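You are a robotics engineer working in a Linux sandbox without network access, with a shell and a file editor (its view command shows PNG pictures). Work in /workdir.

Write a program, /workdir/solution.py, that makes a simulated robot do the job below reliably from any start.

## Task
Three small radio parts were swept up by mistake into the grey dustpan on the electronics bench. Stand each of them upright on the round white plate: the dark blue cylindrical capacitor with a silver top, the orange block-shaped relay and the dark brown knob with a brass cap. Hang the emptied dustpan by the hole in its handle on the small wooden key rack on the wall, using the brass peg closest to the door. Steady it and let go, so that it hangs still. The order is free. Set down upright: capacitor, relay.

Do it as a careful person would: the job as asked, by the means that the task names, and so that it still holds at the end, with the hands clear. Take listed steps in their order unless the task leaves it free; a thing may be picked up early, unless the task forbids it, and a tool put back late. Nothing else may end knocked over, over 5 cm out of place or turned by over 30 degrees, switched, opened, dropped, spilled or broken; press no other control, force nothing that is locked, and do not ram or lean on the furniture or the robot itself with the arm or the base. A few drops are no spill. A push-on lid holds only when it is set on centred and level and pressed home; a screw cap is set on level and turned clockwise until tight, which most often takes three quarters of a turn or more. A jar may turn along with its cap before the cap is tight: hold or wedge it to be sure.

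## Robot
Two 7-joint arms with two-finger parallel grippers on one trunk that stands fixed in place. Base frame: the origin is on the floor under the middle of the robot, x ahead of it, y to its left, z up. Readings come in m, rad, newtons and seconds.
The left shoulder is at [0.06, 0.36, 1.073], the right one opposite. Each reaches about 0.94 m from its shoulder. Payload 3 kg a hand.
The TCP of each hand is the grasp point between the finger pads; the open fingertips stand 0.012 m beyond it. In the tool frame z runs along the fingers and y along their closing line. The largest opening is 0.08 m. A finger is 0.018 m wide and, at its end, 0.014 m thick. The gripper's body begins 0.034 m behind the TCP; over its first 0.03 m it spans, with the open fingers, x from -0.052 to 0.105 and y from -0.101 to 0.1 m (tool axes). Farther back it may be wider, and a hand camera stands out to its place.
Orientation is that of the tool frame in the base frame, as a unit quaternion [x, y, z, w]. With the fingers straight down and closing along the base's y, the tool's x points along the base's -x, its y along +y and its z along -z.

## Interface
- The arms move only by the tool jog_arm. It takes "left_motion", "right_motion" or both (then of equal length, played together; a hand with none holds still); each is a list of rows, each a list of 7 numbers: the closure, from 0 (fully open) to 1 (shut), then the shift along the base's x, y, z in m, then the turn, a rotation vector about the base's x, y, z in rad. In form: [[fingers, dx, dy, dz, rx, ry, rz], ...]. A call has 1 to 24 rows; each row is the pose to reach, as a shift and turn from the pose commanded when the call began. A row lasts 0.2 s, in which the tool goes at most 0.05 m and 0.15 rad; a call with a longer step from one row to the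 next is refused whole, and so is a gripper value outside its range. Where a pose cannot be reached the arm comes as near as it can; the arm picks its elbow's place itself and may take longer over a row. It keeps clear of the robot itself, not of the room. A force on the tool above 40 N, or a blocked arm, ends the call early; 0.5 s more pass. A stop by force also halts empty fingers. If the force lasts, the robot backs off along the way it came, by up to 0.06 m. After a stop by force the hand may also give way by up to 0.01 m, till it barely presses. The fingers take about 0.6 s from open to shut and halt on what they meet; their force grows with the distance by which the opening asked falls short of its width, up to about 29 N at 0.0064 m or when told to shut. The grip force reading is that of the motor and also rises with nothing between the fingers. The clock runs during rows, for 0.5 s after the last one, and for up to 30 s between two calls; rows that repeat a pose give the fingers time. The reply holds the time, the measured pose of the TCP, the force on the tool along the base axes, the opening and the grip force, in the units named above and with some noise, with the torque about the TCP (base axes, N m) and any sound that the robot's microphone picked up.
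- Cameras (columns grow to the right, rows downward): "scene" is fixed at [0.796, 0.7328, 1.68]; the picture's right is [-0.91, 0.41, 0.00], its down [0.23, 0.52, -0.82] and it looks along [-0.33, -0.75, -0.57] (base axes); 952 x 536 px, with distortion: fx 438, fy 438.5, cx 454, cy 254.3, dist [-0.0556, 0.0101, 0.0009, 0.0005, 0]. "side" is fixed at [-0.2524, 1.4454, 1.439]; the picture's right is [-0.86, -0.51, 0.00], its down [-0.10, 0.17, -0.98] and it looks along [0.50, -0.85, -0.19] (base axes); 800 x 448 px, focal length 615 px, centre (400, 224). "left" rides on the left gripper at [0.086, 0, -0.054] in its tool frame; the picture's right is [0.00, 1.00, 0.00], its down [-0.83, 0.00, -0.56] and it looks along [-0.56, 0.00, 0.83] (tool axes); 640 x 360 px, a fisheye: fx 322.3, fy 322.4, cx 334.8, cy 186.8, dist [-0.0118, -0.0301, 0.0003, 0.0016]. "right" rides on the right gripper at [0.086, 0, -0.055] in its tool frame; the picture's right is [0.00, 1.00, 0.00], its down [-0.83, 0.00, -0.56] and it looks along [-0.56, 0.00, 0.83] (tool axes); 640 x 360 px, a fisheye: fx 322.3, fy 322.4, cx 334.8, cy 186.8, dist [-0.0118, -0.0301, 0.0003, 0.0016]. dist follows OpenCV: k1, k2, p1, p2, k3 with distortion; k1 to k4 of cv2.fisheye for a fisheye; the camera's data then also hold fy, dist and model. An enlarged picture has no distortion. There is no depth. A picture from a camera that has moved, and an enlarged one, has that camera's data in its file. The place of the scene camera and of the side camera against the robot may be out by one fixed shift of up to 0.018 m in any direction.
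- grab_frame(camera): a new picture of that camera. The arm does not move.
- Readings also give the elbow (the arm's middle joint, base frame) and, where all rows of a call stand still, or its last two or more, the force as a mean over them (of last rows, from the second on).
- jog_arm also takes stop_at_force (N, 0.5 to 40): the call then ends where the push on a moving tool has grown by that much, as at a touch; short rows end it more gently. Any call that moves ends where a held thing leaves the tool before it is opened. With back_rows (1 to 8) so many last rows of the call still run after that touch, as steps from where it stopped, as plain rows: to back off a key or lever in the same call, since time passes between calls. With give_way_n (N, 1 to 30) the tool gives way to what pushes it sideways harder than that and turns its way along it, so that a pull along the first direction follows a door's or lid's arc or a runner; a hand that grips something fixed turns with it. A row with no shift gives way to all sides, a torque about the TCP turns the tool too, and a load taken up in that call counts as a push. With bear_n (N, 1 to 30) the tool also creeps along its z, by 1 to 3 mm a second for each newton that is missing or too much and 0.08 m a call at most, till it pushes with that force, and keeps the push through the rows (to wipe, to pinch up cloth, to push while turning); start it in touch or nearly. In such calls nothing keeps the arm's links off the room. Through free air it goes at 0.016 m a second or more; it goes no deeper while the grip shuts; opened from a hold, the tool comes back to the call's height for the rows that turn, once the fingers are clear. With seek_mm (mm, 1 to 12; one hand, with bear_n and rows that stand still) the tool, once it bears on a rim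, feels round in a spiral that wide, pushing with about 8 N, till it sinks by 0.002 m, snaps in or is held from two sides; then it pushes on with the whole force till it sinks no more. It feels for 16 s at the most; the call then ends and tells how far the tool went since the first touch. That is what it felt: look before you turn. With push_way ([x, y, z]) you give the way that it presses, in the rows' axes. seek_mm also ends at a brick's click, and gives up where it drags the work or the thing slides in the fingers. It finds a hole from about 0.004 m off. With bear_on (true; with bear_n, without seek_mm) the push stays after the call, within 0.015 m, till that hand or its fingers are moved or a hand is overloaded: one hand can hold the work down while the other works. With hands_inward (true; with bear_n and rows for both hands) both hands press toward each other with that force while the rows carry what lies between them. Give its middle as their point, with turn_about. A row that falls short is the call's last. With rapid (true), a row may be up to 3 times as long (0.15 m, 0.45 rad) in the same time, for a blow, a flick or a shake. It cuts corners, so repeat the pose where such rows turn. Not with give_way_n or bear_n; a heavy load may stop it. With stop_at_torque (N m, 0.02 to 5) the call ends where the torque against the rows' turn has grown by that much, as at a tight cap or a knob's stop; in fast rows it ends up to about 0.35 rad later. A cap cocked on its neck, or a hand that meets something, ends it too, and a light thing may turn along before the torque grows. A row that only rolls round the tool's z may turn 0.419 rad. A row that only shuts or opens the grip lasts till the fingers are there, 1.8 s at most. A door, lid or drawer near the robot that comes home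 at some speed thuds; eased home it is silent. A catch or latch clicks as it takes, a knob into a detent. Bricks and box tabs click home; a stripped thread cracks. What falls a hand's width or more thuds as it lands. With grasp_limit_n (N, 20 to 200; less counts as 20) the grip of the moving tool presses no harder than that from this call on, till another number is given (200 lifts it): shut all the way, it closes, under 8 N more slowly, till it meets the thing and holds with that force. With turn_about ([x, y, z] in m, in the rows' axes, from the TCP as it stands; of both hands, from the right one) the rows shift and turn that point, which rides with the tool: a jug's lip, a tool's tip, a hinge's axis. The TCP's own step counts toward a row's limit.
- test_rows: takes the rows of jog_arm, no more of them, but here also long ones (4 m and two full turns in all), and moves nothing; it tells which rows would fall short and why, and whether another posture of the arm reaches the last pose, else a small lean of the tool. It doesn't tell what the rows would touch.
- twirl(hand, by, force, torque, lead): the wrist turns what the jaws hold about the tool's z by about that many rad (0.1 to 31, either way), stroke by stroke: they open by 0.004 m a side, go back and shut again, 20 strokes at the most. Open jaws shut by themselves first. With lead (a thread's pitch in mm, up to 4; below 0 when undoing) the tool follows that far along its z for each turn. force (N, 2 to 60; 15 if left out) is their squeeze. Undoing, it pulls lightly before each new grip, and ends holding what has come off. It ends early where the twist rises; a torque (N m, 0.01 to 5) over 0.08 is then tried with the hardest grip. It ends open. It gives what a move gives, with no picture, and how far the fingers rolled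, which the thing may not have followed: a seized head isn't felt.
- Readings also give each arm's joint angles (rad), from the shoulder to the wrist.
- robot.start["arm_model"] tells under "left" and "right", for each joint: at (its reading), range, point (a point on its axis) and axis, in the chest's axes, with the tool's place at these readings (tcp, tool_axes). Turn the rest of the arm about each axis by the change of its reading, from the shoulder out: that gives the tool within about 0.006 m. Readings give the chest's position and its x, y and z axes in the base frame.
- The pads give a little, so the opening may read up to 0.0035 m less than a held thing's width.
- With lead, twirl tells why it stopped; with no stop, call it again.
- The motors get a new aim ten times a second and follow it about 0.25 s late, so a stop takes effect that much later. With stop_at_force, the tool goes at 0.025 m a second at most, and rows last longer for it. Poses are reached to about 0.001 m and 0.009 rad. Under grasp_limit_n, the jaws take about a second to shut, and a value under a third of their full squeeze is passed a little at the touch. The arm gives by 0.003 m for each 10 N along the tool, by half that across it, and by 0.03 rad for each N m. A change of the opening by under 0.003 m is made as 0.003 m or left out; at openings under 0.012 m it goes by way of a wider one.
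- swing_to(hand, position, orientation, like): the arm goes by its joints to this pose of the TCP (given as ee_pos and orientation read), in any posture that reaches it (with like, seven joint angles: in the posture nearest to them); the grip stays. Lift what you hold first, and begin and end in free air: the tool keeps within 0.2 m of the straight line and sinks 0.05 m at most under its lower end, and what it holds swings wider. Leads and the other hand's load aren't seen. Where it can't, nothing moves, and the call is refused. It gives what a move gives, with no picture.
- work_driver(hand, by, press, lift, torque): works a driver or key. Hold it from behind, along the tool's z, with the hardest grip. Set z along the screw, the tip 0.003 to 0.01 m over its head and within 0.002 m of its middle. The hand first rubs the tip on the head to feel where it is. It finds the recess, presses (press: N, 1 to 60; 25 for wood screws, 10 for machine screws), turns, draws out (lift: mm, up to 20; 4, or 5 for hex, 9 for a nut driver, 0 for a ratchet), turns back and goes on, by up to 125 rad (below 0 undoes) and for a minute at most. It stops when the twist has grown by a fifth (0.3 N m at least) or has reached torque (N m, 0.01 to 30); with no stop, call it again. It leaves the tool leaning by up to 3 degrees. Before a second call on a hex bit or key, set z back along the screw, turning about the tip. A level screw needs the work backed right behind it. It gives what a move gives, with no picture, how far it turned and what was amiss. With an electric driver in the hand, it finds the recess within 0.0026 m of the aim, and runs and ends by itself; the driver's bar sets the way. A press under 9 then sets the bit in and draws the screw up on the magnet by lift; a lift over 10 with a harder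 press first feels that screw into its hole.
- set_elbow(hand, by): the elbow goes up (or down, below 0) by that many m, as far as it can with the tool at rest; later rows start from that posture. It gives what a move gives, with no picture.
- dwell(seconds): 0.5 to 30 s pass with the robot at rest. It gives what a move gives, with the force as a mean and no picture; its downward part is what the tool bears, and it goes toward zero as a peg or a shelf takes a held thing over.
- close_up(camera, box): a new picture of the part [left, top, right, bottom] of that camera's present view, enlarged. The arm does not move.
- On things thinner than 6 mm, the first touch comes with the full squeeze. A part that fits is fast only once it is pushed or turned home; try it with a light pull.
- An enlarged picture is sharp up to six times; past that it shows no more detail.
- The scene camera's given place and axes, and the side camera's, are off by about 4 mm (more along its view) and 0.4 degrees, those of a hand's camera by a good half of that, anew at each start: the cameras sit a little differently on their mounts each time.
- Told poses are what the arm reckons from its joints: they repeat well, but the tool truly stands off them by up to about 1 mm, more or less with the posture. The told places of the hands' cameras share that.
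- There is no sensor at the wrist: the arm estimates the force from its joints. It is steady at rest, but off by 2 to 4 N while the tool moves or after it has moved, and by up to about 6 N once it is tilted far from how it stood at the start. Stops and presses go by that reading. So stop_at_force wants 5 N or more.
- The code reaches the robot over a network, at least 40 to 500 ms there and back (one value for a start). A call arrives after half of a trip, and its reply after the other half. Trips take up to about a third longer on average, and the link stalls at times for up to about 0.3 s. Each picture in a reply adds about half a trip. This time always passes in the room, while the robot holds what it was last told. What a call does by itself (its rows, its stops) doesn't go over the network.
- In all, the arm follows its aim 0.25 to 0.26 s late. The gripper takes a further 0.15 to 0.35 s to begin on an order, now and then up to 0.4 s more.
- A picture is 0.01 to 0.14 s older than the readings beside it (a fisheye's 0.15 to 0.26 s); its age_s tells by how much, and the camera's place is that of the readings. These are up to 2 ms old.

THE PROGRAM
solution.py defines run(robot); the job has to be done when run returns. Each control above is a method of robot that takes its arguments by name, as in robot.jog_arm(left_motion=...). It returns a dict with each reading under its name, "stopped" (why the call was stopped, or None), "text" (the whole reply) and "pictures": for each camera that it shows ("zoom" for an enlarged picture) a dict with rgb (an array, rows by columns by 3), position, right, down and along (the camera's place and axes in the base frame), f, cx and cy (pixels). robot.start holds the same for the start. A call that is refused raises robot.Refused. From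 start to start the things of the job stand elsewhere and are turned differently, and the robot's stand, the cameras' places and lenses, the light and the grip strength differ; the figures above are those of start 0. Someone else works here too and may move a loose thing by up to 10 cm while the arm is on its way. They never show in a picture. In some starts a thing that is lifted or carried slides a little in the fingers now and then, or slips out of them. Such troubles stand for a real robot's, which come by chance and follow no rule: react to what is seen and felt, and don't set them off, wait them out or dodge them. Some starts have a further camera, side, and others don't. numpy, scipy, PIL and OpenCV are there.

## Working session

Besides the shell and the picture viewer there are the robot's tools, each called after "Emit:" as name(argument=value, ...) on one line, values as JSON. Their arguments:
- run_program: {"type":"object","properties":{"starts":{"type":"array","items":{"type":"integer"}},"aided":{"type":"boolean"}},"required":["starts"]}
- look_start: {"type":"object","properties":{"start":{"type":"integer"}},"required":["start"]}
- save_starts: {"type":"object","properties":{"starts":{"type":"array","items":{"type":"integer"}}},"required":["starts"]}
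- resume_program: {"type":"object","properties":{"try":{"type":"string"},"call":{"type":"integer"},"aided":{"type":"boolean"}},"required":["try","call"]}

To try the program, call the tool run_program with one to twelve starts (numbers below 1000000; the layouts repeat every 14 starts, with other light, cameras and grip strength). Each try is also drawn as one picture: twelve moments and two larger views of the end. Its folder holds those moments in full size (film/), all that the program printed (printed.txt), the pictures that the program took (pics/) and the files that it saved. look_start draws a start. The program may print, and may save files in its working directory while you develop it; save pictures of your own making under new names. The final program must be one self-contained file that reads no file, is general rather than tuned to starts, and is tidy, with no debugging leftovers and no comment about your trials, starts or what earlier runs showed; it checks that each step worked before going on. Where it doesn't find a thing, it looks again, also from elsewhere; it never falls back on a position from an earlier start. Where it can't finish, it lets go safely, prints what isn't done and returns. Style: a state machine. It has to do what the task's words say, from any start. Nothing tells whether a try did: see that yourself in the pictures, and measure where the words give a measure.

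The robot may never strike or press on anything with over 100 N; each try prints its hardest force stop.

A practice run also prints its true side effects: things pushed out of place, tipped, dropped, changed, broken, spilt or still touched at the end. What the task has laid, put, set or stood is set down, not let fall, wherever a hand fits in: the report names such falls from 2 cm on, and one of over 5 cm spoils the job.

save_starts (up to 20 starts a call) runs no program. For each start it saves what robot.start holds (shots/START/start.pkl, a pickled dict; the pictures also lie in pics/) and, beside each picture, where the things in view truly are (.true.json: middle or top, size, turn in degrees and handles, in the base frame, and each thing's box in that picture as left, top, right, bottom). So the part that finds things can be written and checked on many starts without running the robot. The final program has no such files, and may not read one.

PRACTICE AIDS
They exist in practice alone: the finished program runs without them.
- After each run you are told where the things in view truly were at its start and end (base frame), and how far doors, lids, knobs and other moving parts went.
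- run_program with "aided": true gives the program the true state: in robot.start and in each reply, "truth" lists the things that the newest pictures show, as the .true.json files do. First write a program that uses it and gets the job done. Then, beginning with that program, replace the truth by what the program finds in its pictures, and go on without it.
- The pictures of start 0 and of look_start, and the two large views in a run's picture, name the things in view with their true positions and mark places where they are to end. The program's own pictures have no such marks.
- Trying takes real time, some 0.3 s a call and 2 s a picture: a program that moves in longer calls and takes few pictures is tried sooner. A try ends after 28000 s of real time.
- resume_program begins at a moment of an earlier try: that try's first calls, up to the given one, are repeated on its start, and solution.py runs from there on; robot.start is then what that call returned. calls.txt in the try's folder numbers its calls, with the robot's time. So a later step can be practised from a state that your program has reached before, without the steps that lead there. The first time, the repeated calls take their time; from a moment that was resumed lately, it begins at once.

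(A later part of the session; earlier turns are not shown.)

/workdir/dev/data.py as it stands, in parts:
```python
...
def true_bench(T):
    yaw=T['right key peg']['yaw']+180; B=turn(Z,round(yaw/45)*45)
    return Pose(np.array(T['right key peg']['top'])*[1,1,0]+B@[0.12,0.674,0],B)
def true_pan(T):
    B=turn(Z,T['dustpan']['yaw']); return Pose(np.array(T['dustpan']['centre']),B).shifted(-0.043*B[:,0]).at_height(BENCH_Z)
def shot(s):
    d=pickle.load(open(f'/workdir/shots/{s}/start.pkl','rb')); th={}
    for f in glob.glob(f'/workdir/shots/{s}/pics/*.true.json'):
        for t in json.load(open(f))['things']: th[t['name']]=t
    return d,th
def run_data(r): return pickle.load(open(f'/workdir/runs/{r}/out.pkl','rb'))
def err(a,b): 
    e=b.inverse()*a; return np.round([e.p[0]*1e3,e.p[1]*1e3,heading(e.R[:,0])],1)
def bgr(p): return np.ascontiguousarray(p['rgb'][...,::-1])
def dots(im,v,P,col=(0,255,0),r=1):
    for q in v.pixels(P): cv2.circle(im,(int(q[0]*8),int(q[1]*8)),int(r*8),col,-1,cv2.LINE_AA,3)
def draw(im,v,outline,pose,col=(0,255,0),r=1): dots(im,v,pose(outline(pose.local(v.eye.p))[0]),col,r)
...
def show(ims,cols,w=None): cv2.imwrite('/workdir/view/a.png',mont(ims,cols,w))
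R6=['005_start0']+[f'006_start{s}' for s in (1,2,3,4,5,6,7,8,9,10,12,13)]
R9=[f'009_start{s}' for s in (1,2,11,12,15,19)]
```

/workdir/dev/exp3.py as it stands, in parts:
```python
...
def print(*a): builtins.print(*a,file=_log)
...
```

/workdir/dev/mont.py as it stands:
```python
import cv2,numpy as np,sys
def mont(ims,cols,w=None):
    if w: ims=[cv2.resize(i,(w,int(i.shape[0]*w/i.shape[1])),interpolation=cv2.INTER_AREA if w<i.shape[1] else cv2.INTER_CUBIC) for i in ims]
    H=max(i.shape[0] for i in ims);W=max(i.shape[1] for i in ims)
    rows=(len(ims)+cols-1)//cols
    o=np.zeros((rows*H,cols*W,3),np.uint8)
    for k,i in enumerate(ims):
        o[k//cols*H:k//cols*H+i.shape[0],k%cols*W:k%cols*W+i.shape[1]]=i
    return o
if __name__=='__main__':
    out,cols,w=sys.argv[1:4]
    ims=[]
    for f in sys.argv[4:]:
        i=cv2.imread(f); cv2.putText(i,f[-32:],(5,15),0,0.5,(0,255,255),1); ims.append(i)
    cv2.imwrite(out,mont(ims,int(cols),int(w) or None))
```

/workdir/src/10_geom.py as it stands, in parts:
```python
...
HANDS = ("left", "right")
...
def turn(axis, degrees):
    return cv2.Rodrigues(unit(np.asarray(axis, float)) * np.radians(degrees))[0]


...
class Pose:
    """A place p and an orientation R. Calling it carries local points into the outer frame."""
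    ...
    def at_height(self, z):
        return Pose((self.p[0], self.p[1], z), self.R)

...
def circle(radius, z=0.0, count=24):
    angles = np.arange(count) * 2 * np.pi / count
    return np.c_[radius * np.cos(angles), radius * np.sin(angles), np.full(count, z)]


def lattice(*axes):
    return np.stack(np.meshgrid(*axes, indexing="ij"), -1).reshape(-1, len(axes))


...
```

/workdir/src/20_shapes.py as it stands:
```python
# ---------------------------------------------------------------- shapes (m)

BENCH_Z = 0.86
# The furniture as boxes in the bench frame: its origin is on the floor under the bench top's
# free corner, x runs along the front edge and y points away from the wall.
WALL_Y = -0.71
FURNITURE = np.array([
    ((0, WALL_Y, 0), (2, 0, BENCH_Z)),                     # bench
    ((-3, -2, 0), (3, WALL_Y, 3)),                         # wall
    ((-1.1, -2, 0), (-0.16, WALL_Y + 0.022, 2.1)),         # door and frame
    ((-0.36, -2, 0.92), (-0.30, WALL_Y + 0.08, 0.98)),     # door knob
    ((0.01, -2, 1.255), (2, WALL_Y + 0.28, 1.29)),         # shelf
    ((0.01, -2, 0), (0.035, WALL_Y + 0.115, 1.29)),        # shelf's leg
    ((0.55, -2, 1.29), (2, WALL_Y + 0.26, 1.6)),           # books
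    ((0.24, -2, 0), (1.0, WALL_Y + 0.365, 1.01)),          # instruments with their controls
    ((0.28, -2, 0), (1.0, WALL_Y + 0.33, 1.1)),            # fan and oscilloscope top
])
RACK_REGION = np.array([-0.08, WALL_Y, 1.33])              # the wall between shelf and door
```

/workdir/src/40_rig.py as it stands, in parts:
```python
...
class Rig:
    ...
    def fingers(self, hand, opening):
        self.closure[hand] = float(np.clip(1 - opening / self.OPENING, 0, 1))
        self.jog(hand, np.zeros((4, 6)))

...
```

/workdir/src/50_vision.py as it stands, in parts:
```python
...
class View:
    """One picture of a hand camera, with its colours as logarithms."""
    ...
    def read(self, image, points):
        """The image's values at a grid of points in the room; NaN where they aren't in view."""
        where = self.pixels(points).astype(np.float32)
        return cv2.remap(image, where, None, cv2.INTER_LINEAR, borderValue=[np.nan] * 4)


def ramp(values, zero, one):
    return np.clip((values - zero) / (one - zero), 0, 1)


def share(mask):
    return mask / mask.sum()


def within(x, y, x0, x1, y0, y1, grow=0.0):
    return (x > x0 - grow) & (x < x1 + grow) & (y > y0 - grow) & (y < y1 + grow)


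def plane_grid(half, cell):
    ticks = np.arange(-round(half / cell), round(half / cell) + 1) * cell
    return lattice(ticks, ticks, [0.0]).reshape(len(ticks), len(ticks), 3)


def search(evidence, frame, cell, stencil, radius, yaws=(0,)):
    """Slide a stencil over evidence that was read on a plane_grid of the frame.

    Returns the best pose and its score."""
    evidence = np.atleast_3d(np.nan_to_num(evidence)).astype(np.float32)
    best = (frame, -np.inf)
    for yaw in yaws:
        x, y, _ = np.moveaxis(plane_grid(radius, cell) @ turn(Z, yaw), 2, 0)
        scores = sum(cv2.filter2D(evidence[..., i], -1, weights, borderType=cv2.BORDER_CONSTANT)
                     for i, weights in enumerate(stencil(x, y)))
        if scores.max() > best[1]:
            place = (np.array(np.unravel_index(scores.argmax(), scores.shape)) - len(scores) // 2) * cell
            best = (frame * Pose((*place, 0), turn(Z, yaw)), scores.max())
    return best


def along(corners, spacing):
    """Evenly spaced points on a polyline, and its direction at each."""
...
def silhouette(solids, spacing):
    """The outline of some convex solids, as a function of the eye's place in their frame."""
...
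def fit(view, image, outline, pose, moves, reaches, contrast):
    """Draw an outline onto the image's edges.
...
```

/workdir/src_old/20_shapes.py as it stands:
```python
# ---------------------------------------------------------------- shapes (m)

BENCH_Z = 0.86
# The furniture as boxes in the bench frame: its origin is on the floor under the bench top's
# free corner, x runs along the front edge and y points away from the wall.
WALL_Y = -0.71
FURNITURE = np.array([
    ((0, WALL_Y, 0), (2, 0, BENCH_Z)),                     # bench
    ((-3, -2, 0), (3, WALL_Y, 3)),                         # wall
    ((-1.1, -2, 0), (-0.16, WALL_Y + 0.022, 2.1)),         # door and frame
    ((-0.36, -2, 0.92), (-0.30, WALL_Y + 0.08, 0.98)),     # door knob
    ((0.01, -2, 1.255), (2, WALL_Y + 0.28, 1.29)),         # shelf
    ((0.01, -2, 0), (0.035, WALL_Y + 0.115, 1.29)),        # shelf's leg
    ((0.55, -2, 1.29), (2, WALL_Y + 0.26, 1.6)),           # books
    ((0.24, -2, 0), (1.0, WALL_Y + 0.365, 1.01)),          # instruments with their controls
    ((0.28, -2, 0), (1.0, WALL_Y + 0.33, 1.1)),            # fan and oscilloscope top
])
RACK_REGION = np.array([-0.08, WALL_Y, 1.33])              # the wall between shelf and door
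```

```bash
cd /workdir; cat > src/60_find.py <<'E'


# ---------------------------------------------------------------- finding things

def colour_cast(picture):
    """The tint of the picture's bright grey things."""
    view = View(picture)
    bright = view.tone[view.light > np.percentile(view.light, 65)]
    warmth = bright[:, 0] - bright[:, 2]
    grey = bright[warmth < np.percentile(warmth, 40)]
    return np.median(grey - grey.mean(axis=1, keepdims=True), axis=0)


def wood(view):
    return ramp(view.red + view.yellow, 0.08, 0.36) * ramp(view.yellow, 0.05, 0.14)


def find_bench(views, near=None):
    """The bench frame, from the two edges of the wooden top that meet at its free corner."""
    def stencil(x, y):
        top = within(x, y, 0, 0.5, -0.5, 0)
        rim = top & ((x < 0.04) | (y > -0.04))
        return [share(rim) - share(within(x, y, -0.05, 0.5, -0.5, 0.05) & ~top)]

    def outline(eye):
        x, y = -BENCH_THICKNESS * (eye[0] < 0), -BENCH_THICKNESS * (eye[1] > 0)
        return along(np.array([(0, -0.5, x), (0, -1e-3, x), (0, 0, y), (0.6, 0, y)]) + BENCH_Z * Z, 0.01)[0][::-1], \
            -along(np.array([(0, -0.5, x), (0, -1e-3, x), (0, 0, y), (0.6, 0, y)]) + BENCH_Z * Z, 0.01)[1][::-1]

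    if near is None:
        frame, cell = Pose((0.4, 0, BENCH_Z)), 0.0125
        seen = [view.read(wood(view) - 0.5, frame(plane_grid(1.1, cell))) for view in views]
        near = search(np.nansum(seen, axis=0), frame, cell, stencil, 0.52, range(0, 360, 4))[0].at_height(0)
    fits = [fit(view, wood(view), outline, near, SLIDE_AND_TURN, (0.04, 0.03, 0.02, 0.01), 0.3) for view in views]
    pose, support = max(fits, key=lambda found: found[1])
    return pose, support


def find_plate(view, bench):
    def stencil(x, y):
        radius = np.hypot(x, y)
        weights = share(radius < PLATE_RADIUS - 0.005) - share(abs(radius - PLATE_RADIUS - 0.012) < 0.008)
        return [-weights, weights]

    frame, cell = bench * Pose((0.15, -0.35, PLATE_RIM_Z)), 0.005
    evidence = np.dstack([wood(view) - 0.5, view.light - np.median(view.light)])
    pose, score = search(view.read(evidence, frame(plane_grid(0.4, cell))), frame, cell, stencil, 0.125)
    outline = silhouette([circle(PLATE_RADIUS, count=72)], 0.008)
    pose, support = fit(view, view.light - wood(view), outline, pose, SLIDE, (0.015, 0.008, 0.006), 0.4)
    return pose, support, score


def find_pan(view, bench):
    def stencil(x, y):
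        tray, lip = (within(x, y, x0, x1, -PAN_HALF, PAN_HALF) for x0, x1 in ((0, LIP_X), (LIP_X, PAN_LENGTH)))
        handle = within(x, y, HANDLE_TIP_X, 0, -0.02, 0.02)
        around = within(x, y, 0, PAN_LENGTH, -PAN_HALF, PAN_HALF, 0.035) & ~(tray | lip | handle)
        return [share(around) - share(tray | lip | handle), share(tray & (x > 0.1)) - share(lip)]

    frame, cell = bench * Pose((0.15, -0.25, BENCH_Z + 0.01)), 0.0075
    evidence = np.dstack([wood(view) - 0.5, (1 - wood(view)) * np.clip(view.light - np.median(view.light), -0.4, 0.4)])
    seen = view.read(evidence, frame(plane_grid(0.45, cell)))
    pose, score = search(seen, frame, cell, stencil, 0.3, range(0, 360, 5))
    pose0 = pose = pose.at_height(BENCH_Z)
    outline = silhouette(PAN_SOLIDS, 0.006)
    pose, support = fit(view, -wood(view), outline, pose, SLIDE_AND_TURN, (0.03, 0.02, 0.012, 0.008, 0.006), 0.4)
    return pose, support, score, pose0
E
cat >> src/20_shapes.py <<'E'
BENCH_THICKNESS = 0.03
PLATE_RADIUS, PLATE_RIM_Z, PLATE_WELL_Z = 0.0995, 0.879, 0.866

PAN_LENGTH, PAN_HALF, PAN_HEIGHT, LIP_X, HANDLE_TIP_X = 0.214, 0.1225, 0.05, 0.171, -0.128
def mirrored(points):
    return np.vstack([points, np.array(points) * (1, -1, 1)])
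PAN_SOLIDS = [mirrored([(0, PAN_HALF, 0), (0, PAN_HALF, PAN_HEIGHT), (0.05, PAN_HALF, PAN_HEIGHT), (PAN_LENGTH, PAN_HALF, 0)]),
    mirrored([(0.01,0.012,0.043),(0.01,0.001,0.056),(-0.06,0.011,0.049),(-0.12,0.0099,0.0545),(-0.1225,0.0085,0.0545),(-0.128,0.0015,0.0545),(-0.12,0.005,0.0625),(-0.12,0.005,0.0465),(0,0.001,0.03)])]
E
cat > dev/t2.py <<'E'
from data import *
ims=[]
for s in range(20):
    d,T=shot(s); b=true_bench(T); pan=true_pan(T)
    vs=[View(d['pictures'][h],colour_cast(d['pictures'][h])) for h in HANDS]
    t=time.time(); p,sup=find_bench(vs); t=time.time()-t
    o=[]
    for v in vs:
        pl=np.nanmedian(v.read(v.tone,(circle(0.04)+T['side plate']['centre'])[None])[0],axis=0)
        q,s2,sc,q0=find_pan(v,p); r,s3,sc3=find_plate(v,p)
        o+=['|',np.round(-np.diff(pl),2),'pan',err(q0,pan),err(q,pan),'%.2f %.2f'%(s2,sc),'plate',err(r,Pose(T['side plate']['centre']))[:2],'%.2f %.2f'%(s3,sc3)]
    print(s,err(p,b),'%.2f %.1fs'%(sup,t),*o)
E
python dev/t2.py
```

```text
0 [-12.5  -1.1  -0.2] 0.97 0.2s | [-0.02 -0.03] pan [-6.8 -8.6 -0.2] [-1.6 -3.3 -0.2] 0.88 1.40 plate [ 2.1 -3.1] 0.80 1.87 | [0. 0.] pan [-14.2  -1.   -0.2] [-4.7 -1.5 -0.1] 0.81 1.08 plate [-3.5 -3.6] 0.68 2.08
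1 [336.4  -4.9   0.1] 0.77 0.2s | [-0.   -0.02] pan [-2.6 -5.6  0.1] [-1.2 -1.   0.1] 0.85 1.40 plate [-0.5 -0.8] 0.80 1.06 | [0. 0.] pan [-10.1  -5.6   0.1] [-2.6 -4.9 -0.2] 0.85 1.13 plate [ 0.2 -3.5] 0.95 0.98
2 [-8.5  2.6 -0.1] 0.97 0.2s | [-0.01 -0.01] pan [-10.1   2.7  -0.1] [-6.6  3.6  0.1] 0.78 1.42 plate [-6.6 -0.2] 0.97 1.93 | [0. 0.] pan [-10.1   2.7  -0.1] [-0.4  2.2 -0.3] 0.82 1.10 plate [-3.   0.2] 0.74 2.11
3 [-10.    1.4  -0. ] 0.97 0.2s | [-0.01 -0.02] pan [-11.9   1.1  -0. ] [-4.7  1.9 -0.2] 0.89 1.38 plate [-3.9 -2.1] 0.92 1.91 | [ 0. -0.] pan [-11.9   1.1  -0. ] [-2.1 -0.7 -0.3] 0.80 1.06 plate [-1.2 -1.5] 0.79 2.04
4 [-9.4  1.  -0.1] 0.99 0.2s | [-0.03 -0.04] pan [-3.6  0.8 -0.1] [3.5 1.5 0.4] 0.76 1.31 plate [4.2 3.1] 0.59 1.88 | [ 0. -0.] pan [-11.1   8.4  -0.1] [-2.3 -0.7 -0.4] 0.77 1.24 plate [-2.4 -0.7] 0.79 1.75
5 [-10.1   1.1   0. ] 0.95 0.2s | [-0.03 -0.03] pan [-4.3 -6.7  0. ] [-0.7 -4.1  0.1] 0.81 1.40 plate [ 3.4 -3.3] 0.63 1.79 | [ 0. -0.] pan [-11.8   0.8   0. ] [-3.4 -0.1 -0. ] 0.85 1.19 plate [-2.2 -1.7] 0.82 1.95
6 [-11.8   0.8  -0.2] 0.97 0.2s | [-0.03 -0.03] pan [-6.9 -0.  -0.2] [-3.4  4.8  0.1] 0.70 1.33 plate [-3.9  6. ] 0.77 1.88 | [0.   0.01] pan [-14.4   0.   -0.2] [-5.2 -1.4 -0. ] 0.84 1.09 plate [-2.7 -2.7] 0.82 2.00
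7 [321.1   4.8   0.4] 0.76 0.2s | [-0.01 -0.03] pan [-1.3  3.7  0.4] [-1.9  6.1  0.1] 0.86 1.37 plate [-4.3  3.8] 0.91 1.05 | [0. 0.] pan [-8.8  3.7  0.4] [-3.  -3.3 -0.5] 0.79 1.02 plate [-0.2 -2.7] 0.94 0.92
8 [-16.2   3.7  -0. ] 0.97 0.2s | [-0.02 -0.03] pan [-2.4 -3.4 -0. ] [ 1.5  3.4 -0.3] 0.78 1.43 plate [0.7 5.5] 0.94 1.98 | [0.   0.01] pan [-17.4   4.1  -0. ] [-8.2  3.6 -0.1] 0.82 1.10 plate [-6.6 -2.3] 0.95 2.17
9 [-11.3   3.   -0.1] 0.98 0.2s | [-0.   -0.01] pan [-6.  -5.1 -0.1] [-1.4 -0.4  0.2] 0.83 1.38 plate [-1.6 -1.1] 0.58 2.00 | [-0. -0.] pan [-6.   2.4 -0.1] [-3.6 -0.2 -0.3] 0.80 1.09 plate [-4.  -1.6] 0.66 2.04
10 [-11.2   4.   -0.1] 0.94 0.2s | [-0.   -0.01] pan [-12.6   4.1  -0.1] [-5.6  4.3  0. ] 0.83 1.39 plate [-6. -1.] 0.96 2.08 | [0.01 0.01] pan [-12.6   4.1  -0.1] [-7.8 -2.9 -0.3] 0.80 1.11 plate [-2.5 -4.8] 0.94 2.14
11 [331.   -1.3   0.3] 0.76 0.2s | [-0.03 -0.05] pan [-6.7  5.2  0.3] [-7.5  3.5  0.2] 0.68 1.22 plate [-8.6 -1.4] 0.64 1.07 | [0. 0.] pan [-14.2   5.2   0.3] [-5.1 -1.3 -0.3] 0.80 1.04 plate [-3.5 -3. ] 0.77 0.97
12 [319.6  -1.    0.1] 0.77 0.2s | [-0.03 -0.04] pan [-4.4 -1.6  0.1] [-4.2 -3.8  0.7] 0.58 1.25 plate [ 3.  -3.4] 0.44 1.43 | [0. 0.] pan [ 3.1 13.4 -4.9] [ 7.9  2.9 -0.3] 0.69 0.97 plate [3.  5.2] 0.45 1.49
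13 [-11.2  -1.9   0. ] 0.99 0.2s | [ 0.   -0.01] pan [-5.4 -2.1  0. ] [-4.4  4.9 -0.1] 0.66 1.42 plate [-6.1  1.4] 0.92 2.12 | [0. 0.] pan [-12.9  -2.1   0. ] [-4.4 -0.8  0.1] 0.74 1.09 plate [-3.2 -1.2] 0.99 2.06
14 [324.    0.7   0.3] 0.77 0.2s | [-0.03 -0.04] pan [-6.1 -0.2  0.3] [0.3 3.5 0.1] 0.85 1.28 plate [0.6 7.2] 0.83 1.26 | [0. 0.] pan [-6.1 -0.2  0.3] [-0.5 -2.7 -0.4] 0.81 1.06 plate [-0.1 -1. ] 0.60 1.23
15 [314.9   4.2   0.1] 0.76 0.3s | [-0.03 -0.04] pan [-9.   3.2  0.1] [-8.5  3.8  0.1] 0.83 1.32 plate [-7.7 -1.1] 0.94 1.22 | [ 0. -0.] pan [-9.  -4.3  0.1] [-1.4 -3.8 -0.1] 0.86 1.07 plate [ 0.7 -2.2] 0.65 1.26
16 [-8.7  1.9  0.1] 0.98 0.2s | [-0.   -0.02] pan [-9.6 -5.2  0.1] [-2.9  1.7  0.2] 0.84 1.40 plate [-2.6  0.5] 0.59 1.87 | [0. 0.] pan [-9.6  2.3  0.1] [-0.2  0.5 -0.2] 0.78 1.05 plate [-2.3  0.7] 0.58 2.06
17 [-12.4   2.4   0.3] 0.97 0.2s | [-0.01 -0.01] pan [-5.6  2.6  0.3] [-2.3  4.2 -0.1] 0.89 1.42 plate [-2.1  1.6] 0.81 1.92 | [ 0. -0.] pan [-13.1   2.6   0.3] [-3.5  3.2  0.2] 0.83 1.08 plate [-4.2  2.2] 0.92 2.10
18 [-8.9  3.  -0. ] 0.98 0.2s | [-0.03 -0.04] pan [-10.5   3.   -0. ] [-4.6  3.7  0.4] 0.80 1.36 plate [-1.8  2.5] 0.95 1.95 | [ 0. -0.] pan [-3.  3. -0.] [ 1.1 -4.  -0.6] 0.71 1.28 plate [ 2.5 -1.9] 0.72 1.75
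19 [322.5   4.6   0.2] 0.76 0.2s | [-0.03 -0.04] pan [-8.5  3.3  0.2] [-4.4  4.   0.6] 0.70 1.30 plate [-2.2  1.4] 0.79 1.17 | [0. 0.] pan [-8.5  3.3  0.2] [-5.7  2.8 -0.3] 0.82 1.15 plate [-6.6 -1.7] 0.80 1.11
```

```bash
cd /workdir; python - <<'E'
import re
s=open('src/60_find.py').read()
a=s.index('def find_bench'); b=s.index('def find_plate')
s=s[:a]+'''def find_bench(views, near=None):
    """The bench frame, from the two edges of the wooden top that meet at its free corner."""
    def stencil(x, y):
        top = within(x, y, 0, 0.5, -0.5, 0)
        beside = within(x, y, -0.05, 0.5, -0.5, 0.05) & ~top
        beyond = within(x, y, -0.25, 0, -0.04, 0) | within(x, y, 0, 0.04, 0, 0.25)
        return [2 * share(top & ((x < 0.04) | (y > -0.04))) - share(beside) - share(beyond)]

    def outline(eye):
        heights = BENCH_Z - BENCH_THICKNESS * np.array([eye[1] > 0, eye[0] < 0])
        front = along(np.array([(0.6, 0, 0), (0, 0, 0)]) + heights[0] * Z, 0.01)
        end = along(np.array([(0, 0, 0), (0, -0.5, 0)]) + heights[1] * Z, 0.01)
        return np.concatenate([front, end], axis=1)

    if near is None:
        frame, cell = Pose((0.4, 0, BENCH_Z)), 0.0125
        seen = [view.read(wood(view) - 0.5, frame(plane_grid(1.1, cell))) for view in views]
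        seen = np.nansum(seen, axis=0) / np.maximum(np.isfinite(seen).sum(axis=0), 1)
        near = search(seen, frame, cell, stencil, 0.52, range(0, 360, 4))[0].at_height(0)
    fits = [fit(view, wood(view), outline, near, SLIDE_AND_TURN, (0.04, 0.03, 0.02, 0.01), 0.3) for view in views]
    pose, support = max(fits, key=lambda found: found[1])
    return pose, support


'''+s[b:]
open('src/60_find.py','w').write(s)
E
cat > dev/t2.py <<'E'
from data import *
o=[]
for s in range(20):
    d,T=shot(s); b=true_bench(T); pan=true_pan(T)
    vs=[View(d['pictures'][h],colour_cast(d['pictures'][h])) for h in HANDS]
    p,sup=find_bench(vs); o.append('%s %.2f'%(err(p,b),sup))
print(*o)
ims=[]
for r in R9+R6:
    d=run_data(r)
    for k in d:
        if k not in('survey','survey0','survey1'): continue
        p=d[k];T=p['truth'];b=true_bench(T); pan=true_pan(T); v=View(p,colour_cast(p))
        B,sup=find_bench([v],b)
        q,s2,sc,q0=find_pan(v,B); r_,s3,sc3=find_plate(v,B)
        pl=np.nanmedian(v.read(v.tone,(circle(0.06)+T['side plate']['centre'])[None])[0],axis=0)
        print(r,k,err(B,b),'%.2f'%sup,np.round(-np.diff(pl),2),'pan',err(q0,pan),err(q,pan),'%.2f %.2f'%(s2,sc),'plate',err(r_,Pose(T['side plate']['centre'],b.R))[:2],'%.2f %.2f'%(s3,sc3))
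        if k=='survey1' and len(ims)<2:
            im=cv2.resize(bgr(p),None,fx=1.5,fy=1.5); v.focal*=1.5; v.centre=(v.centre+.5)*1.5-.5
            draw(im,v,silhouette(PAN_SOLIDS,0.006),q); dots(im,v,r_(circle(PLATE_RADIUS,count=50))); ims.append(im)
            t=Pose(*p['tool'])
            for y0,y1,z0,z1 in((0.04,0.054,0.012,-0.006),(0.045,0.066,-0.006,-0.034)):
                dots(im,v,t(lattice((-.009,.009),(y0,y1,-y0,-y1),np.linspace(z0,z1,6))),(0,0,255))
show(ims,2)
E
python dev/t2.py
```

```text
[333.5  -1.9   0.2] 0.77 [336.3  -5.1   0.1] 0.78 [-8.5  2.6 -0.1] 0.98 [-10.    1.4  -0. ] 0.99 [-9.3  1.  -0.1] 1.00 [331.1   0.8   0.6] 0.77 [-11.9   0.9  -0.2] 0.99 [333.   -4.6   0.2] 0.77 [-16.3   3.8  -0. ] 0.98 [-11.2   2.9  -0.1] 0.99 [327.   -4.5   0.1] 0.78 [330.9  -1.6   0.3] 0.78 [348.6   6.    0.2] 0.78 [-11.2  -1.5   0. ] 1.00 [336.8  -1.3   0.4] 0.78 [337.9  -2.    0.4] 0.77 [338.2   2.1   0.5] 0.78 [-12.4   2.5   0.3] 0.98 [-3.2 -2.7 -0.1] 0.99 [331.5   3.9   0.3] 0.77
009_start1 survey0 [-3.5 -0.7 -0.3] 0.58 [0.   0.02] pan [-6.4 -1.6 -0.3] [ 0.8 -0.8 -0.1] 0.76 1.36 plate [1.1 0.3] 0.92 2.03
009_start1 survey1 [-3.8 -1.1 -0.3] 0.59 [0.01 0.02] pan [-1.7  0.1 -0.3] [-0.7 -0.2 -0.1] 0.80 1.35 plate [0.8 0.3] 0.94 2.03
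009_start2 survey0 [-10.2  -4.1   0.4] 0.62 [0.01 0.02] pan [-10.2   4.3   0.4] [-4.5  0.4  0.8] 0.58 1.33 plate [-0.4  1.7] 1.00 1.94
009_start2 survey1 [-7.8 -2.7 -0.2] 0.63 [0.01 0.02] pan [-6.   6.2 -1.2] [-4.3  0.4  0.3] 0.63 1.31 plate [-2.6  2.4] 1.00 1.86
009_start11 survey0 [-10.5   6.5  -0.5] 0.55 [0.01 0.02] pan [-5.8  5.9 -0.5] [-4.1  1.5 -0.5] 0.90 1.34 plate [-6.2  1.3] 0.53 2.04
009_start11 survey1 [-10.8   6.   -0.5] 0.54 [0.01 0.02] pan [-6.6  1.4  0.5] [-4.7  1.1 -0.3] 0.92 1.37 plate [-6.3  1.3] 0.53 2.04
009_start12 survey0 [-8.   4.2  0.2] 0.70 [0.01 0.03] pan [-1.9  4.1  0.2] [ 0.5 -0.4 -0.6] 0.75 1.38 plate [-0.1 -1.7] 0.41 1.91
009_start12 survey1 [-7.8  4.7  0.1] 0.70 [0.01 0.02] pan [-4.5  3.9  1.1] [0.4 0.8 0.2] 0.78 1.37 plate [ 0.6 -1.2] 0.41 1.92
009_start15 survey0 [-10.7   3.6  -0.3] 0.56 [0.01 0.02] pan [-13.6   2.7  -0.3] [-6.2  0.2 -0.3] 0.82 1.32 plate [-5.5  0.3] 0.78 2.06
009_start15 survey1 [-10.6   3.7  -0.4] 0.55 [0.01 0.02] pan [-8.4 -0.  -0.4] [-5.9  0.4  0.2] 0.85 1.35 plate [-5.5  0.5] 0.79 2.09
009_start19 survey0 [-9.4  7.5  0.1] 0.61 [0.01 0.04] pan [-3.5  7.2  0.1] [-2.2  2.5 -0.1] 0.90 1.35 plate [-1.8  1.2] 0.69 1.90
009_start19 survey1 [-9.4  7.1  0.1] 0.59 [0.01 0.04] pan [-6.4 -0.2  0.1] [-2.2  2.4 -0.1] 0.85 1.26 plate [-1.6  1.2] 0.75 1.87
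005_start0 survey [-4.1 -3.5  0. ] 0.59 [0.01 0.03] pan [-5.1 -3.1  0. ] [-0.5 -1.6 -0. ] 0.81 1.34 plate [ 1.5 -1. ] 0.96 1.87
006_start1 survey [-3.3 -0.9 -0.1] 0.57 [0.   0.03] pan [-5.3 -1.4 -0.1] [-0.1 -0.6 -0.1] 0.77 1.33 plate [1.  0.7] 0.96 1.91
006_start2 survey [-6.  -2.4 -0.1] 0.61 [0.01 0.03] pan [-7.5  5.2 -0.1] [-3.3  1.1  0.1] 0.52 1.30 plate [-1.8  2.9] 0.99 1.88
006_start3 survey [-6.7  1.  -0.3] 0.59 [0.01 0.03] pan [-9.6  0.1 -0.3] [-3.3 -0.4 -0.4] 0.89 1.35 plate [-2.9 -1.1] 0.86 1.87
006_start4 survey [-6.5  2.7 -0.1] 0.65 [0.01 0.02] pan [-8.4  2.5 -0.1] [-0.5  1.  -0. ] 0.90 1.26 plate [-0.5 -0.2] 0.74 1.91
006_start5 survey [-4.4  2.5  0.1] 0.65 [0.01 0.03] pan [1.5 2.3 0.1] [ 2.5  0.2 -0.1] 0.86 1.31 plate [ 1.4 -2.5] 0.53 1.80
006_start6 survey [-3.1  0.  -0. ] 0.61 [0.01 0.03] pan [-5.   7.1 -0. ] [-0.4  2.8  0.8] 0.52 1.27 plate [2.9 5.3] 0.99 1.79
006_start7 survey [-8.7  4.3 -0. ] 0.53 [0.01 0.02] pan [-9.9  4.6 -0. ] [-3.   3.6 -0.1] 0.89 1.31 plate [-1.7  3.1] 0.79 1.92
006_start8 survey [-3.1  0.7  0.1] 0.63 [0.01 0.03] pan [-3.9  8.8  0.1] [-0.   3.2  0.1] 0.71 1.32 plate [2.9 5.9] 1.00 1.92
006_start9 survey [-4.4  0.8 -0.2] 0.60 [0.   0.02] pan [-6.7  0.2 -0.2] [ 0.4  0.1 -0.1] 0.88 1.30 plate [0.1 1. ] 0.65 1.87
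006_start10 survey [-7.5  1.4 -0.2] 0.62 [0.   0.03] pan [-9.3  1.4 -0.2] [-2.5  0.7 -0.2] 0.88 1.34 plate [-1.7 -0.5] 0.86 1.98
006_start12 survey [-7.2  2.9  0.1] 0.69 [0.01 0.03] pan [-1.3  2.7  0.1] [1.4 0.1 0.4] 0.74 1.38 plate [ 0.1 -3. ] 0.39 1.93
006_start13 survey [-5.3  0.8 -0.3] 0.67 [0.01 0.02] pan [-8.1  7.4 -0.3] [-1.9  1.9 -0.6] 0.58 1.33 plate [-3.3  3.7] 1.00 2.00
```

View /workdir/view/a.png

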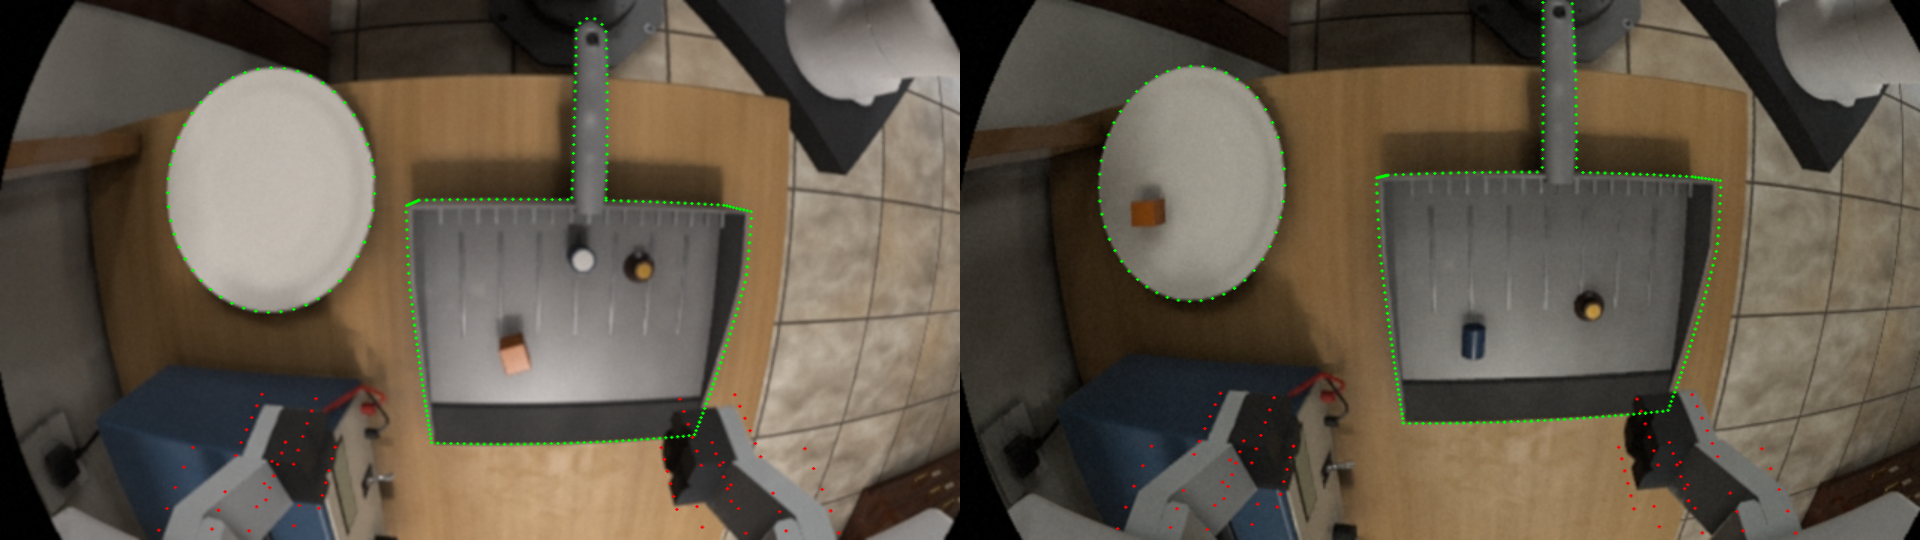

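```bash
cd /workdir; cat > dev/t3.py <<'E'
from data import *
ims=[]
def rect(p,t):
    v=View(p); g=lattice([0.009],np.arange(-0.08,0.08,0.0002),np.arange(0.04,-0.04,-0.0002)).reshape(800,400,3).transpose(1,0,2)
    return np.nan_to_num(v.read(np.float32(bgr(p)),t(g)))
L=[]
for s in range(20):
    d,T=shot(s)
    for h in HANDS:
        t=Pose(d[h+'_ee_pos'],Rotation.from_quat(d[h+'_orientation']).as_matrix()); L.append(rect(d['pictures'][h],t))
for r in R9[:2]:
    p=run_data(r)['survey0']; ims.append(rect(p,Pose(*p['tool'])))
ims+=[L[8],np.mean(L,0)]
ims=[np.uint8(np.clip(i*1.5,0,255)) for i in ims]
for i in ims:
    i[::50,::5]=(0,255,0); i[::5,::50]=(0,255,0)
show(ims,2)
E
python dev/t3.py
```

```text
(no output)
```

View /workdir/view/a.png

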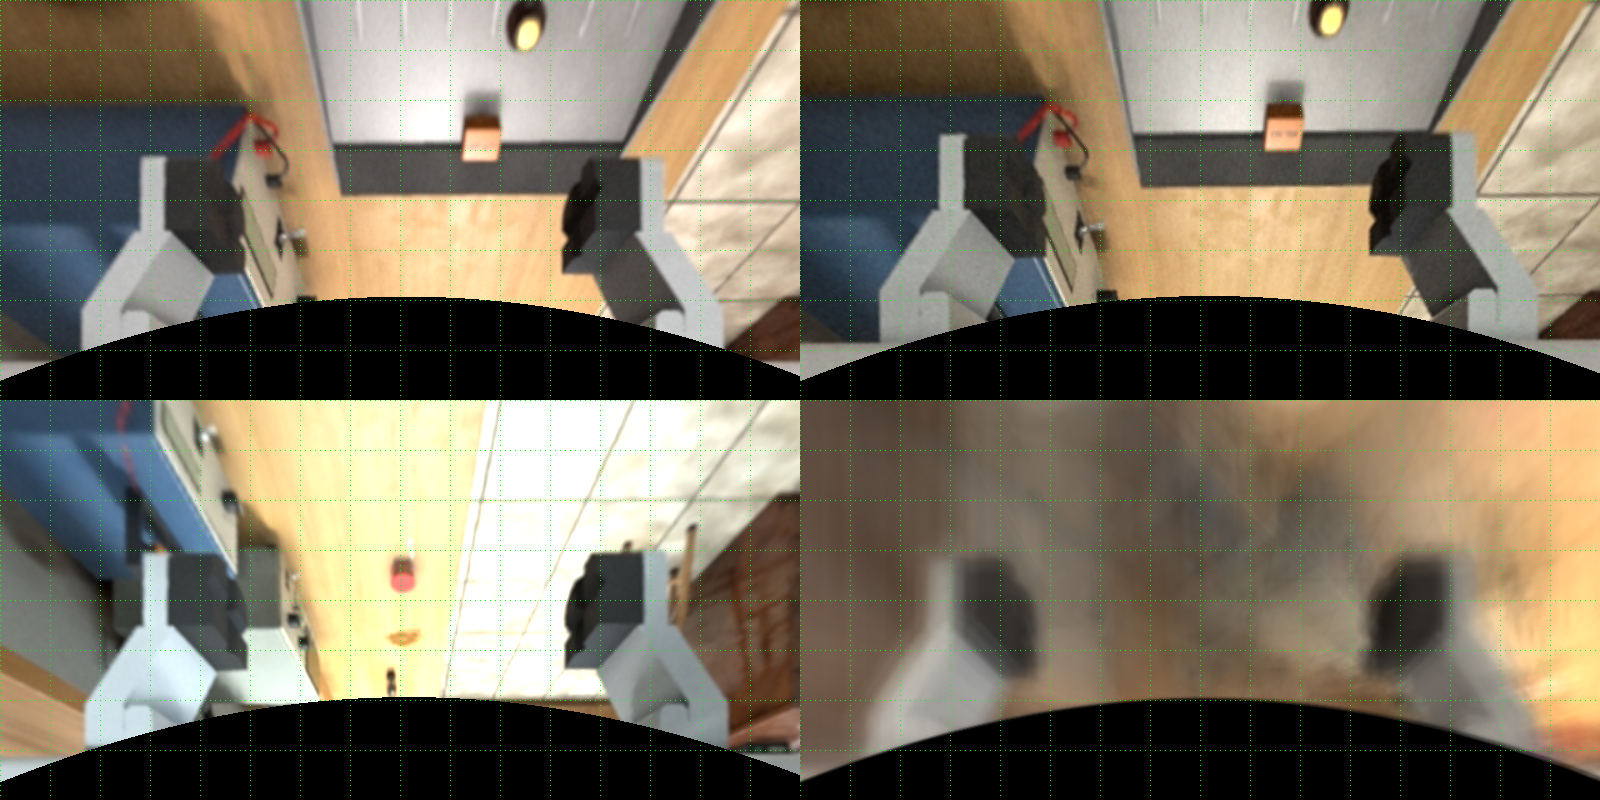

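```bash
cd /workdir; python - <<'E'
s=open('src/60_find.py').read()
s=s.replace('''def wood(view):''','''def mount_offset(view, tool):
    """How far the camera sits off its given place (tool axes), told by the open fingers."""
    def stencil(z, y):
        pad = within(z, abs(y), -0.005, 0.008, 0.037, 0.047)
        strip = within(z, abs(y), -0.005, 0.008, 0.048, 0.052)
        knuckle = within(z, abs(y) + 0.75 * z, -0.021, -0.008, 0.038, 0.047)
        return [share(strip) + share(knuckle) - 2 * share(pad)]

    def outline(_):
        edges = [along(np.c_[edge, np.zeros(len(edge))] * (1, side, 1), 0.001) for edge in FINGER_EDGES for side in (1, -1)]
        return np.concatenate(edges, axis=1)

    face, cell = tool * Pose((0.009, 0, 0), np.c_[Z, -Y, X]), 0.001
    seen = view.read(view.light - np.median(view.light), face(plane_grid(0.08, cell)))
    pose = search(seen, face, cell, stencil, 0.066, reach=0.012)[0]
    pose, support = fit(view, view.tone, outline, pose, np.eye(6)[:3], (0.003, 0.002, 0.0015, 0.001), 0.3)
    return (face.p - pose.p) @ tool.R, support


def wood(view):''')
s=s.replace('''        beyond = within(x, y, -0.25, 0, -0.04, 0) | within(x, y, 0, 0.04, 0, 0.25)
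        return [2 * share(top & ((x < 0.04) | (y > -0.04))) - share(beside) - share(beyond)]
''','''        return [share(top & ((x < 0.04) | (y > -0.04))) - 1.5 * share(beside) - share(within(x, y, -0.3, 0, -0.5, 0))]
''')
open('src/60_find.py','w').write(s)
s=open('src/50_vision.py').read()
s=s.replace('''radius, yaws=(0,)):''','''radius, yaws=(0,), reach=np.inf):''').replace('''        if scores.max() > best[1]:
            place = (np.array(np.unravel_index(scores.argmax(), scores.shape)) - len(scores) // 2) * cell
            best = (frame * Pose((*place, 0), turn(Z, yaw)), scores.max())''','''        scores = np.where(np.abs(places).max(axis=1) < reach, scores.ravel(), -np.inf)
        if scores.max() > best[1]:
            best = (frame * Pose(places[scores.argmax()], turn(Z, yaw)), scores.max())''').replace('''    best = (frame, -np.inf)
''','''    places = plane_grid(len(evidence) // 2 * cell, cell).reshape(-1, 3)
    best = (frame, -np.inf)
''')
open('src/50_vision.py','w').write(s)
E
cat >> src/20_shapes.py <<'E'
# Edges (tool z, y) on the side of an open finger that faces the camera.
FINGER_EDGES = [[(0.0085, 0.0475), (-0.006, 0.0475)], [(0.0085, 0.04), (0.0085, 0.0525), (-0.006, 0.0525), (-0.022, 0.0645), (-0.028, 0.0645)]]
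E
cat >> dev/data.py <<'E'
def tool_of(d,h): return Pose(d[h+'_ee_pos'],Rotation.from_quat(d[h+'_orientation']).as_matrix())
_c={}
def calib(s,h):
    if (s,h) not in _c:
        d,T=shot(s); p=d['pictures'][h]; _c[s,h]=(colour_cast(p),mount_offset(View(p),tool_of(d,h))[0])
    return _c[s,h]
def cview(r,p,h=None):
    s=int(r.split('start')[1]); h=h or ('right' if s%14==4 else 'left'); w,e=calib(s,h)
    v=View(p,w); v.eye.p+=p['tool'][1]@e; return v
E
cat > dev/t2.py <<'E'
from data import *
E=[];M=[]
for s in range(20):
    d,T=shot(s); b=true_bench(T); pan=true_pan(T)
    vs=[View(d['pictures'][h],colour_cast(d['pictures'][h])) for h in HANDS]; o=[]
    for v,h in zip(vs,HANDS):
        t=tool_of(d,h); e,sup=mount_offset(v,t); v.eye.p+=t.R@e; o+=[np.round(e*1e3,1),'%.2f'%sup]; E.append(e)
        g=lattice([0.009],np.arange(-0.08,0.08,0.0001),np.arange(0.02,-0.04,-0.0001)).reshape(1600,600,3).transpose(1,0,2)
        M.append(np.nan_to_num(v.read(np.float32(bgr(d['pictures'][h])),t(g))))
    p,sup=find_bench(vs); print(s,*o,'%s %.2f'%(err(p,b),sup))
print(np.mean(E,0)*1e3,np.std(E,0)*1e3)
i=np.uint8(np.clip(np.mean(M,0)*1.5,0,255)); i[::100,::5]=(0,255,0); i[::5,::100]=(0,255,0)
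for e in FINGER_EDGES:
    for sd in (1,-1): cv2.polylines(i,[np.int32([(800+sd*y*1e4,200-z*1e4) for z,y in e])],False,(0,0,255))
show([i],1)
E
python dev/t2.py
```

```text
0 [-0.8  1.1  0.1] 0.87 [-2.2  0.2  4. ] 0.87 [ 348.  -379.9   94.7] 0.35
1 [-0.1 -0.2  0.2] 0.91 [-0.6  0.6 -1.7] 0.82 [ 329.8 -374.6   91.3] 0.36
2 [-2.  -1.5 -3.1] 0.90 [-2.  -0.7  3.2] 0.80 [-8.6 -0.5 -0.2] 0.98
3 [-1.   3.3  2.6] 0.41 [0.6 2.6 4.3] 0.39 [-10.7   1.5  -0. ] 0.99
4 [-0.2 -1.1 -1.3] 0.83 [ 2.6  3.3 -1.3] 0.52 [-11.5   5.2  -0.1] 1.00
5 [-2.  -1.7  4.6] 0.87 [-0.4  4.5  3.3] 0.43 [-7.9  3.1  0. ] 0.95
6 [ 1.  -2.4 -1.6] 0.81 [0.6 3.5 3.1] 0.40 [-11.2   2.4  -0.2] 0.99
7 [-1.1 -0.5  3.1] 0.45 [-1.6  0.6  0.6] 0.74 [ 320.8 -367.7   89.7] 0.39
8 [ 0.3 -2.6 -1.8] 0.89 [0.4 5.3 5.4] 0.46 [-14.9   5.9   0. ] 0.99
9 [-1.  -1.2  2.1] 0.85 [0.9 3.8 1.9] 0.64 [-10.1   5.5  -0.1] 0.99
10 [ 0.  -2.4  3.4] 0.38 [0.4 2.7 2.6] 0.41 [-13.3   1.8  -0.1] 0.96
11 [-2.1  0.6  1.6] 0.63 [-0.4  4.9  2.3] 0.39 [ 351.7 -358.8   96.3] 0.34
12 [-0.8  1.6  4.7] 0.64 [-2.9  0.9  8.9] 0.66 [ 329.2 -362.7   93.2] 0.27
13 [-1.8 -1.7 -2.6] 0.83 [ 0.3 -2.2 -2.6] 0.84 [-11.8  -2.    0. ] 1.00
14 [ 0.4 -3.5 -3.1] 0.88 [-2.2  0.4  1.2] 0.78 [ 342.4 -349.    91.7] 0.42
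15 [-0.7  0.4 -2.4] 0.67 [-0.7 -0.5  3.1] 0.81 [ 351.  -371.9   94.8] 0.30
16 [-0.5  2.1  0.5] 0.61 [-2.9 -0.8 12.9] 0.30 [ 338.6 -357.6   93.5] 0.38
17 [-2.6  2.8 -0.1] 0.60 [-3.5 -0.4  8.3] 0.36 [ 342.2 -358.9   93.8] 0.36
18 [0.4 0.  0.6] 0.64 [ 1.8  0.  -1. ] 0.66 [-4.7 -2.2 -0.1] 0.98
19 [-0.8  0.1  1.9] 0.66 [-1.7  5.  -0.3] 0.65 [-8.   7.8 -0.2] 0.97
[-0.725  0.666  1.693] [1.327 2.274 3.372]
```

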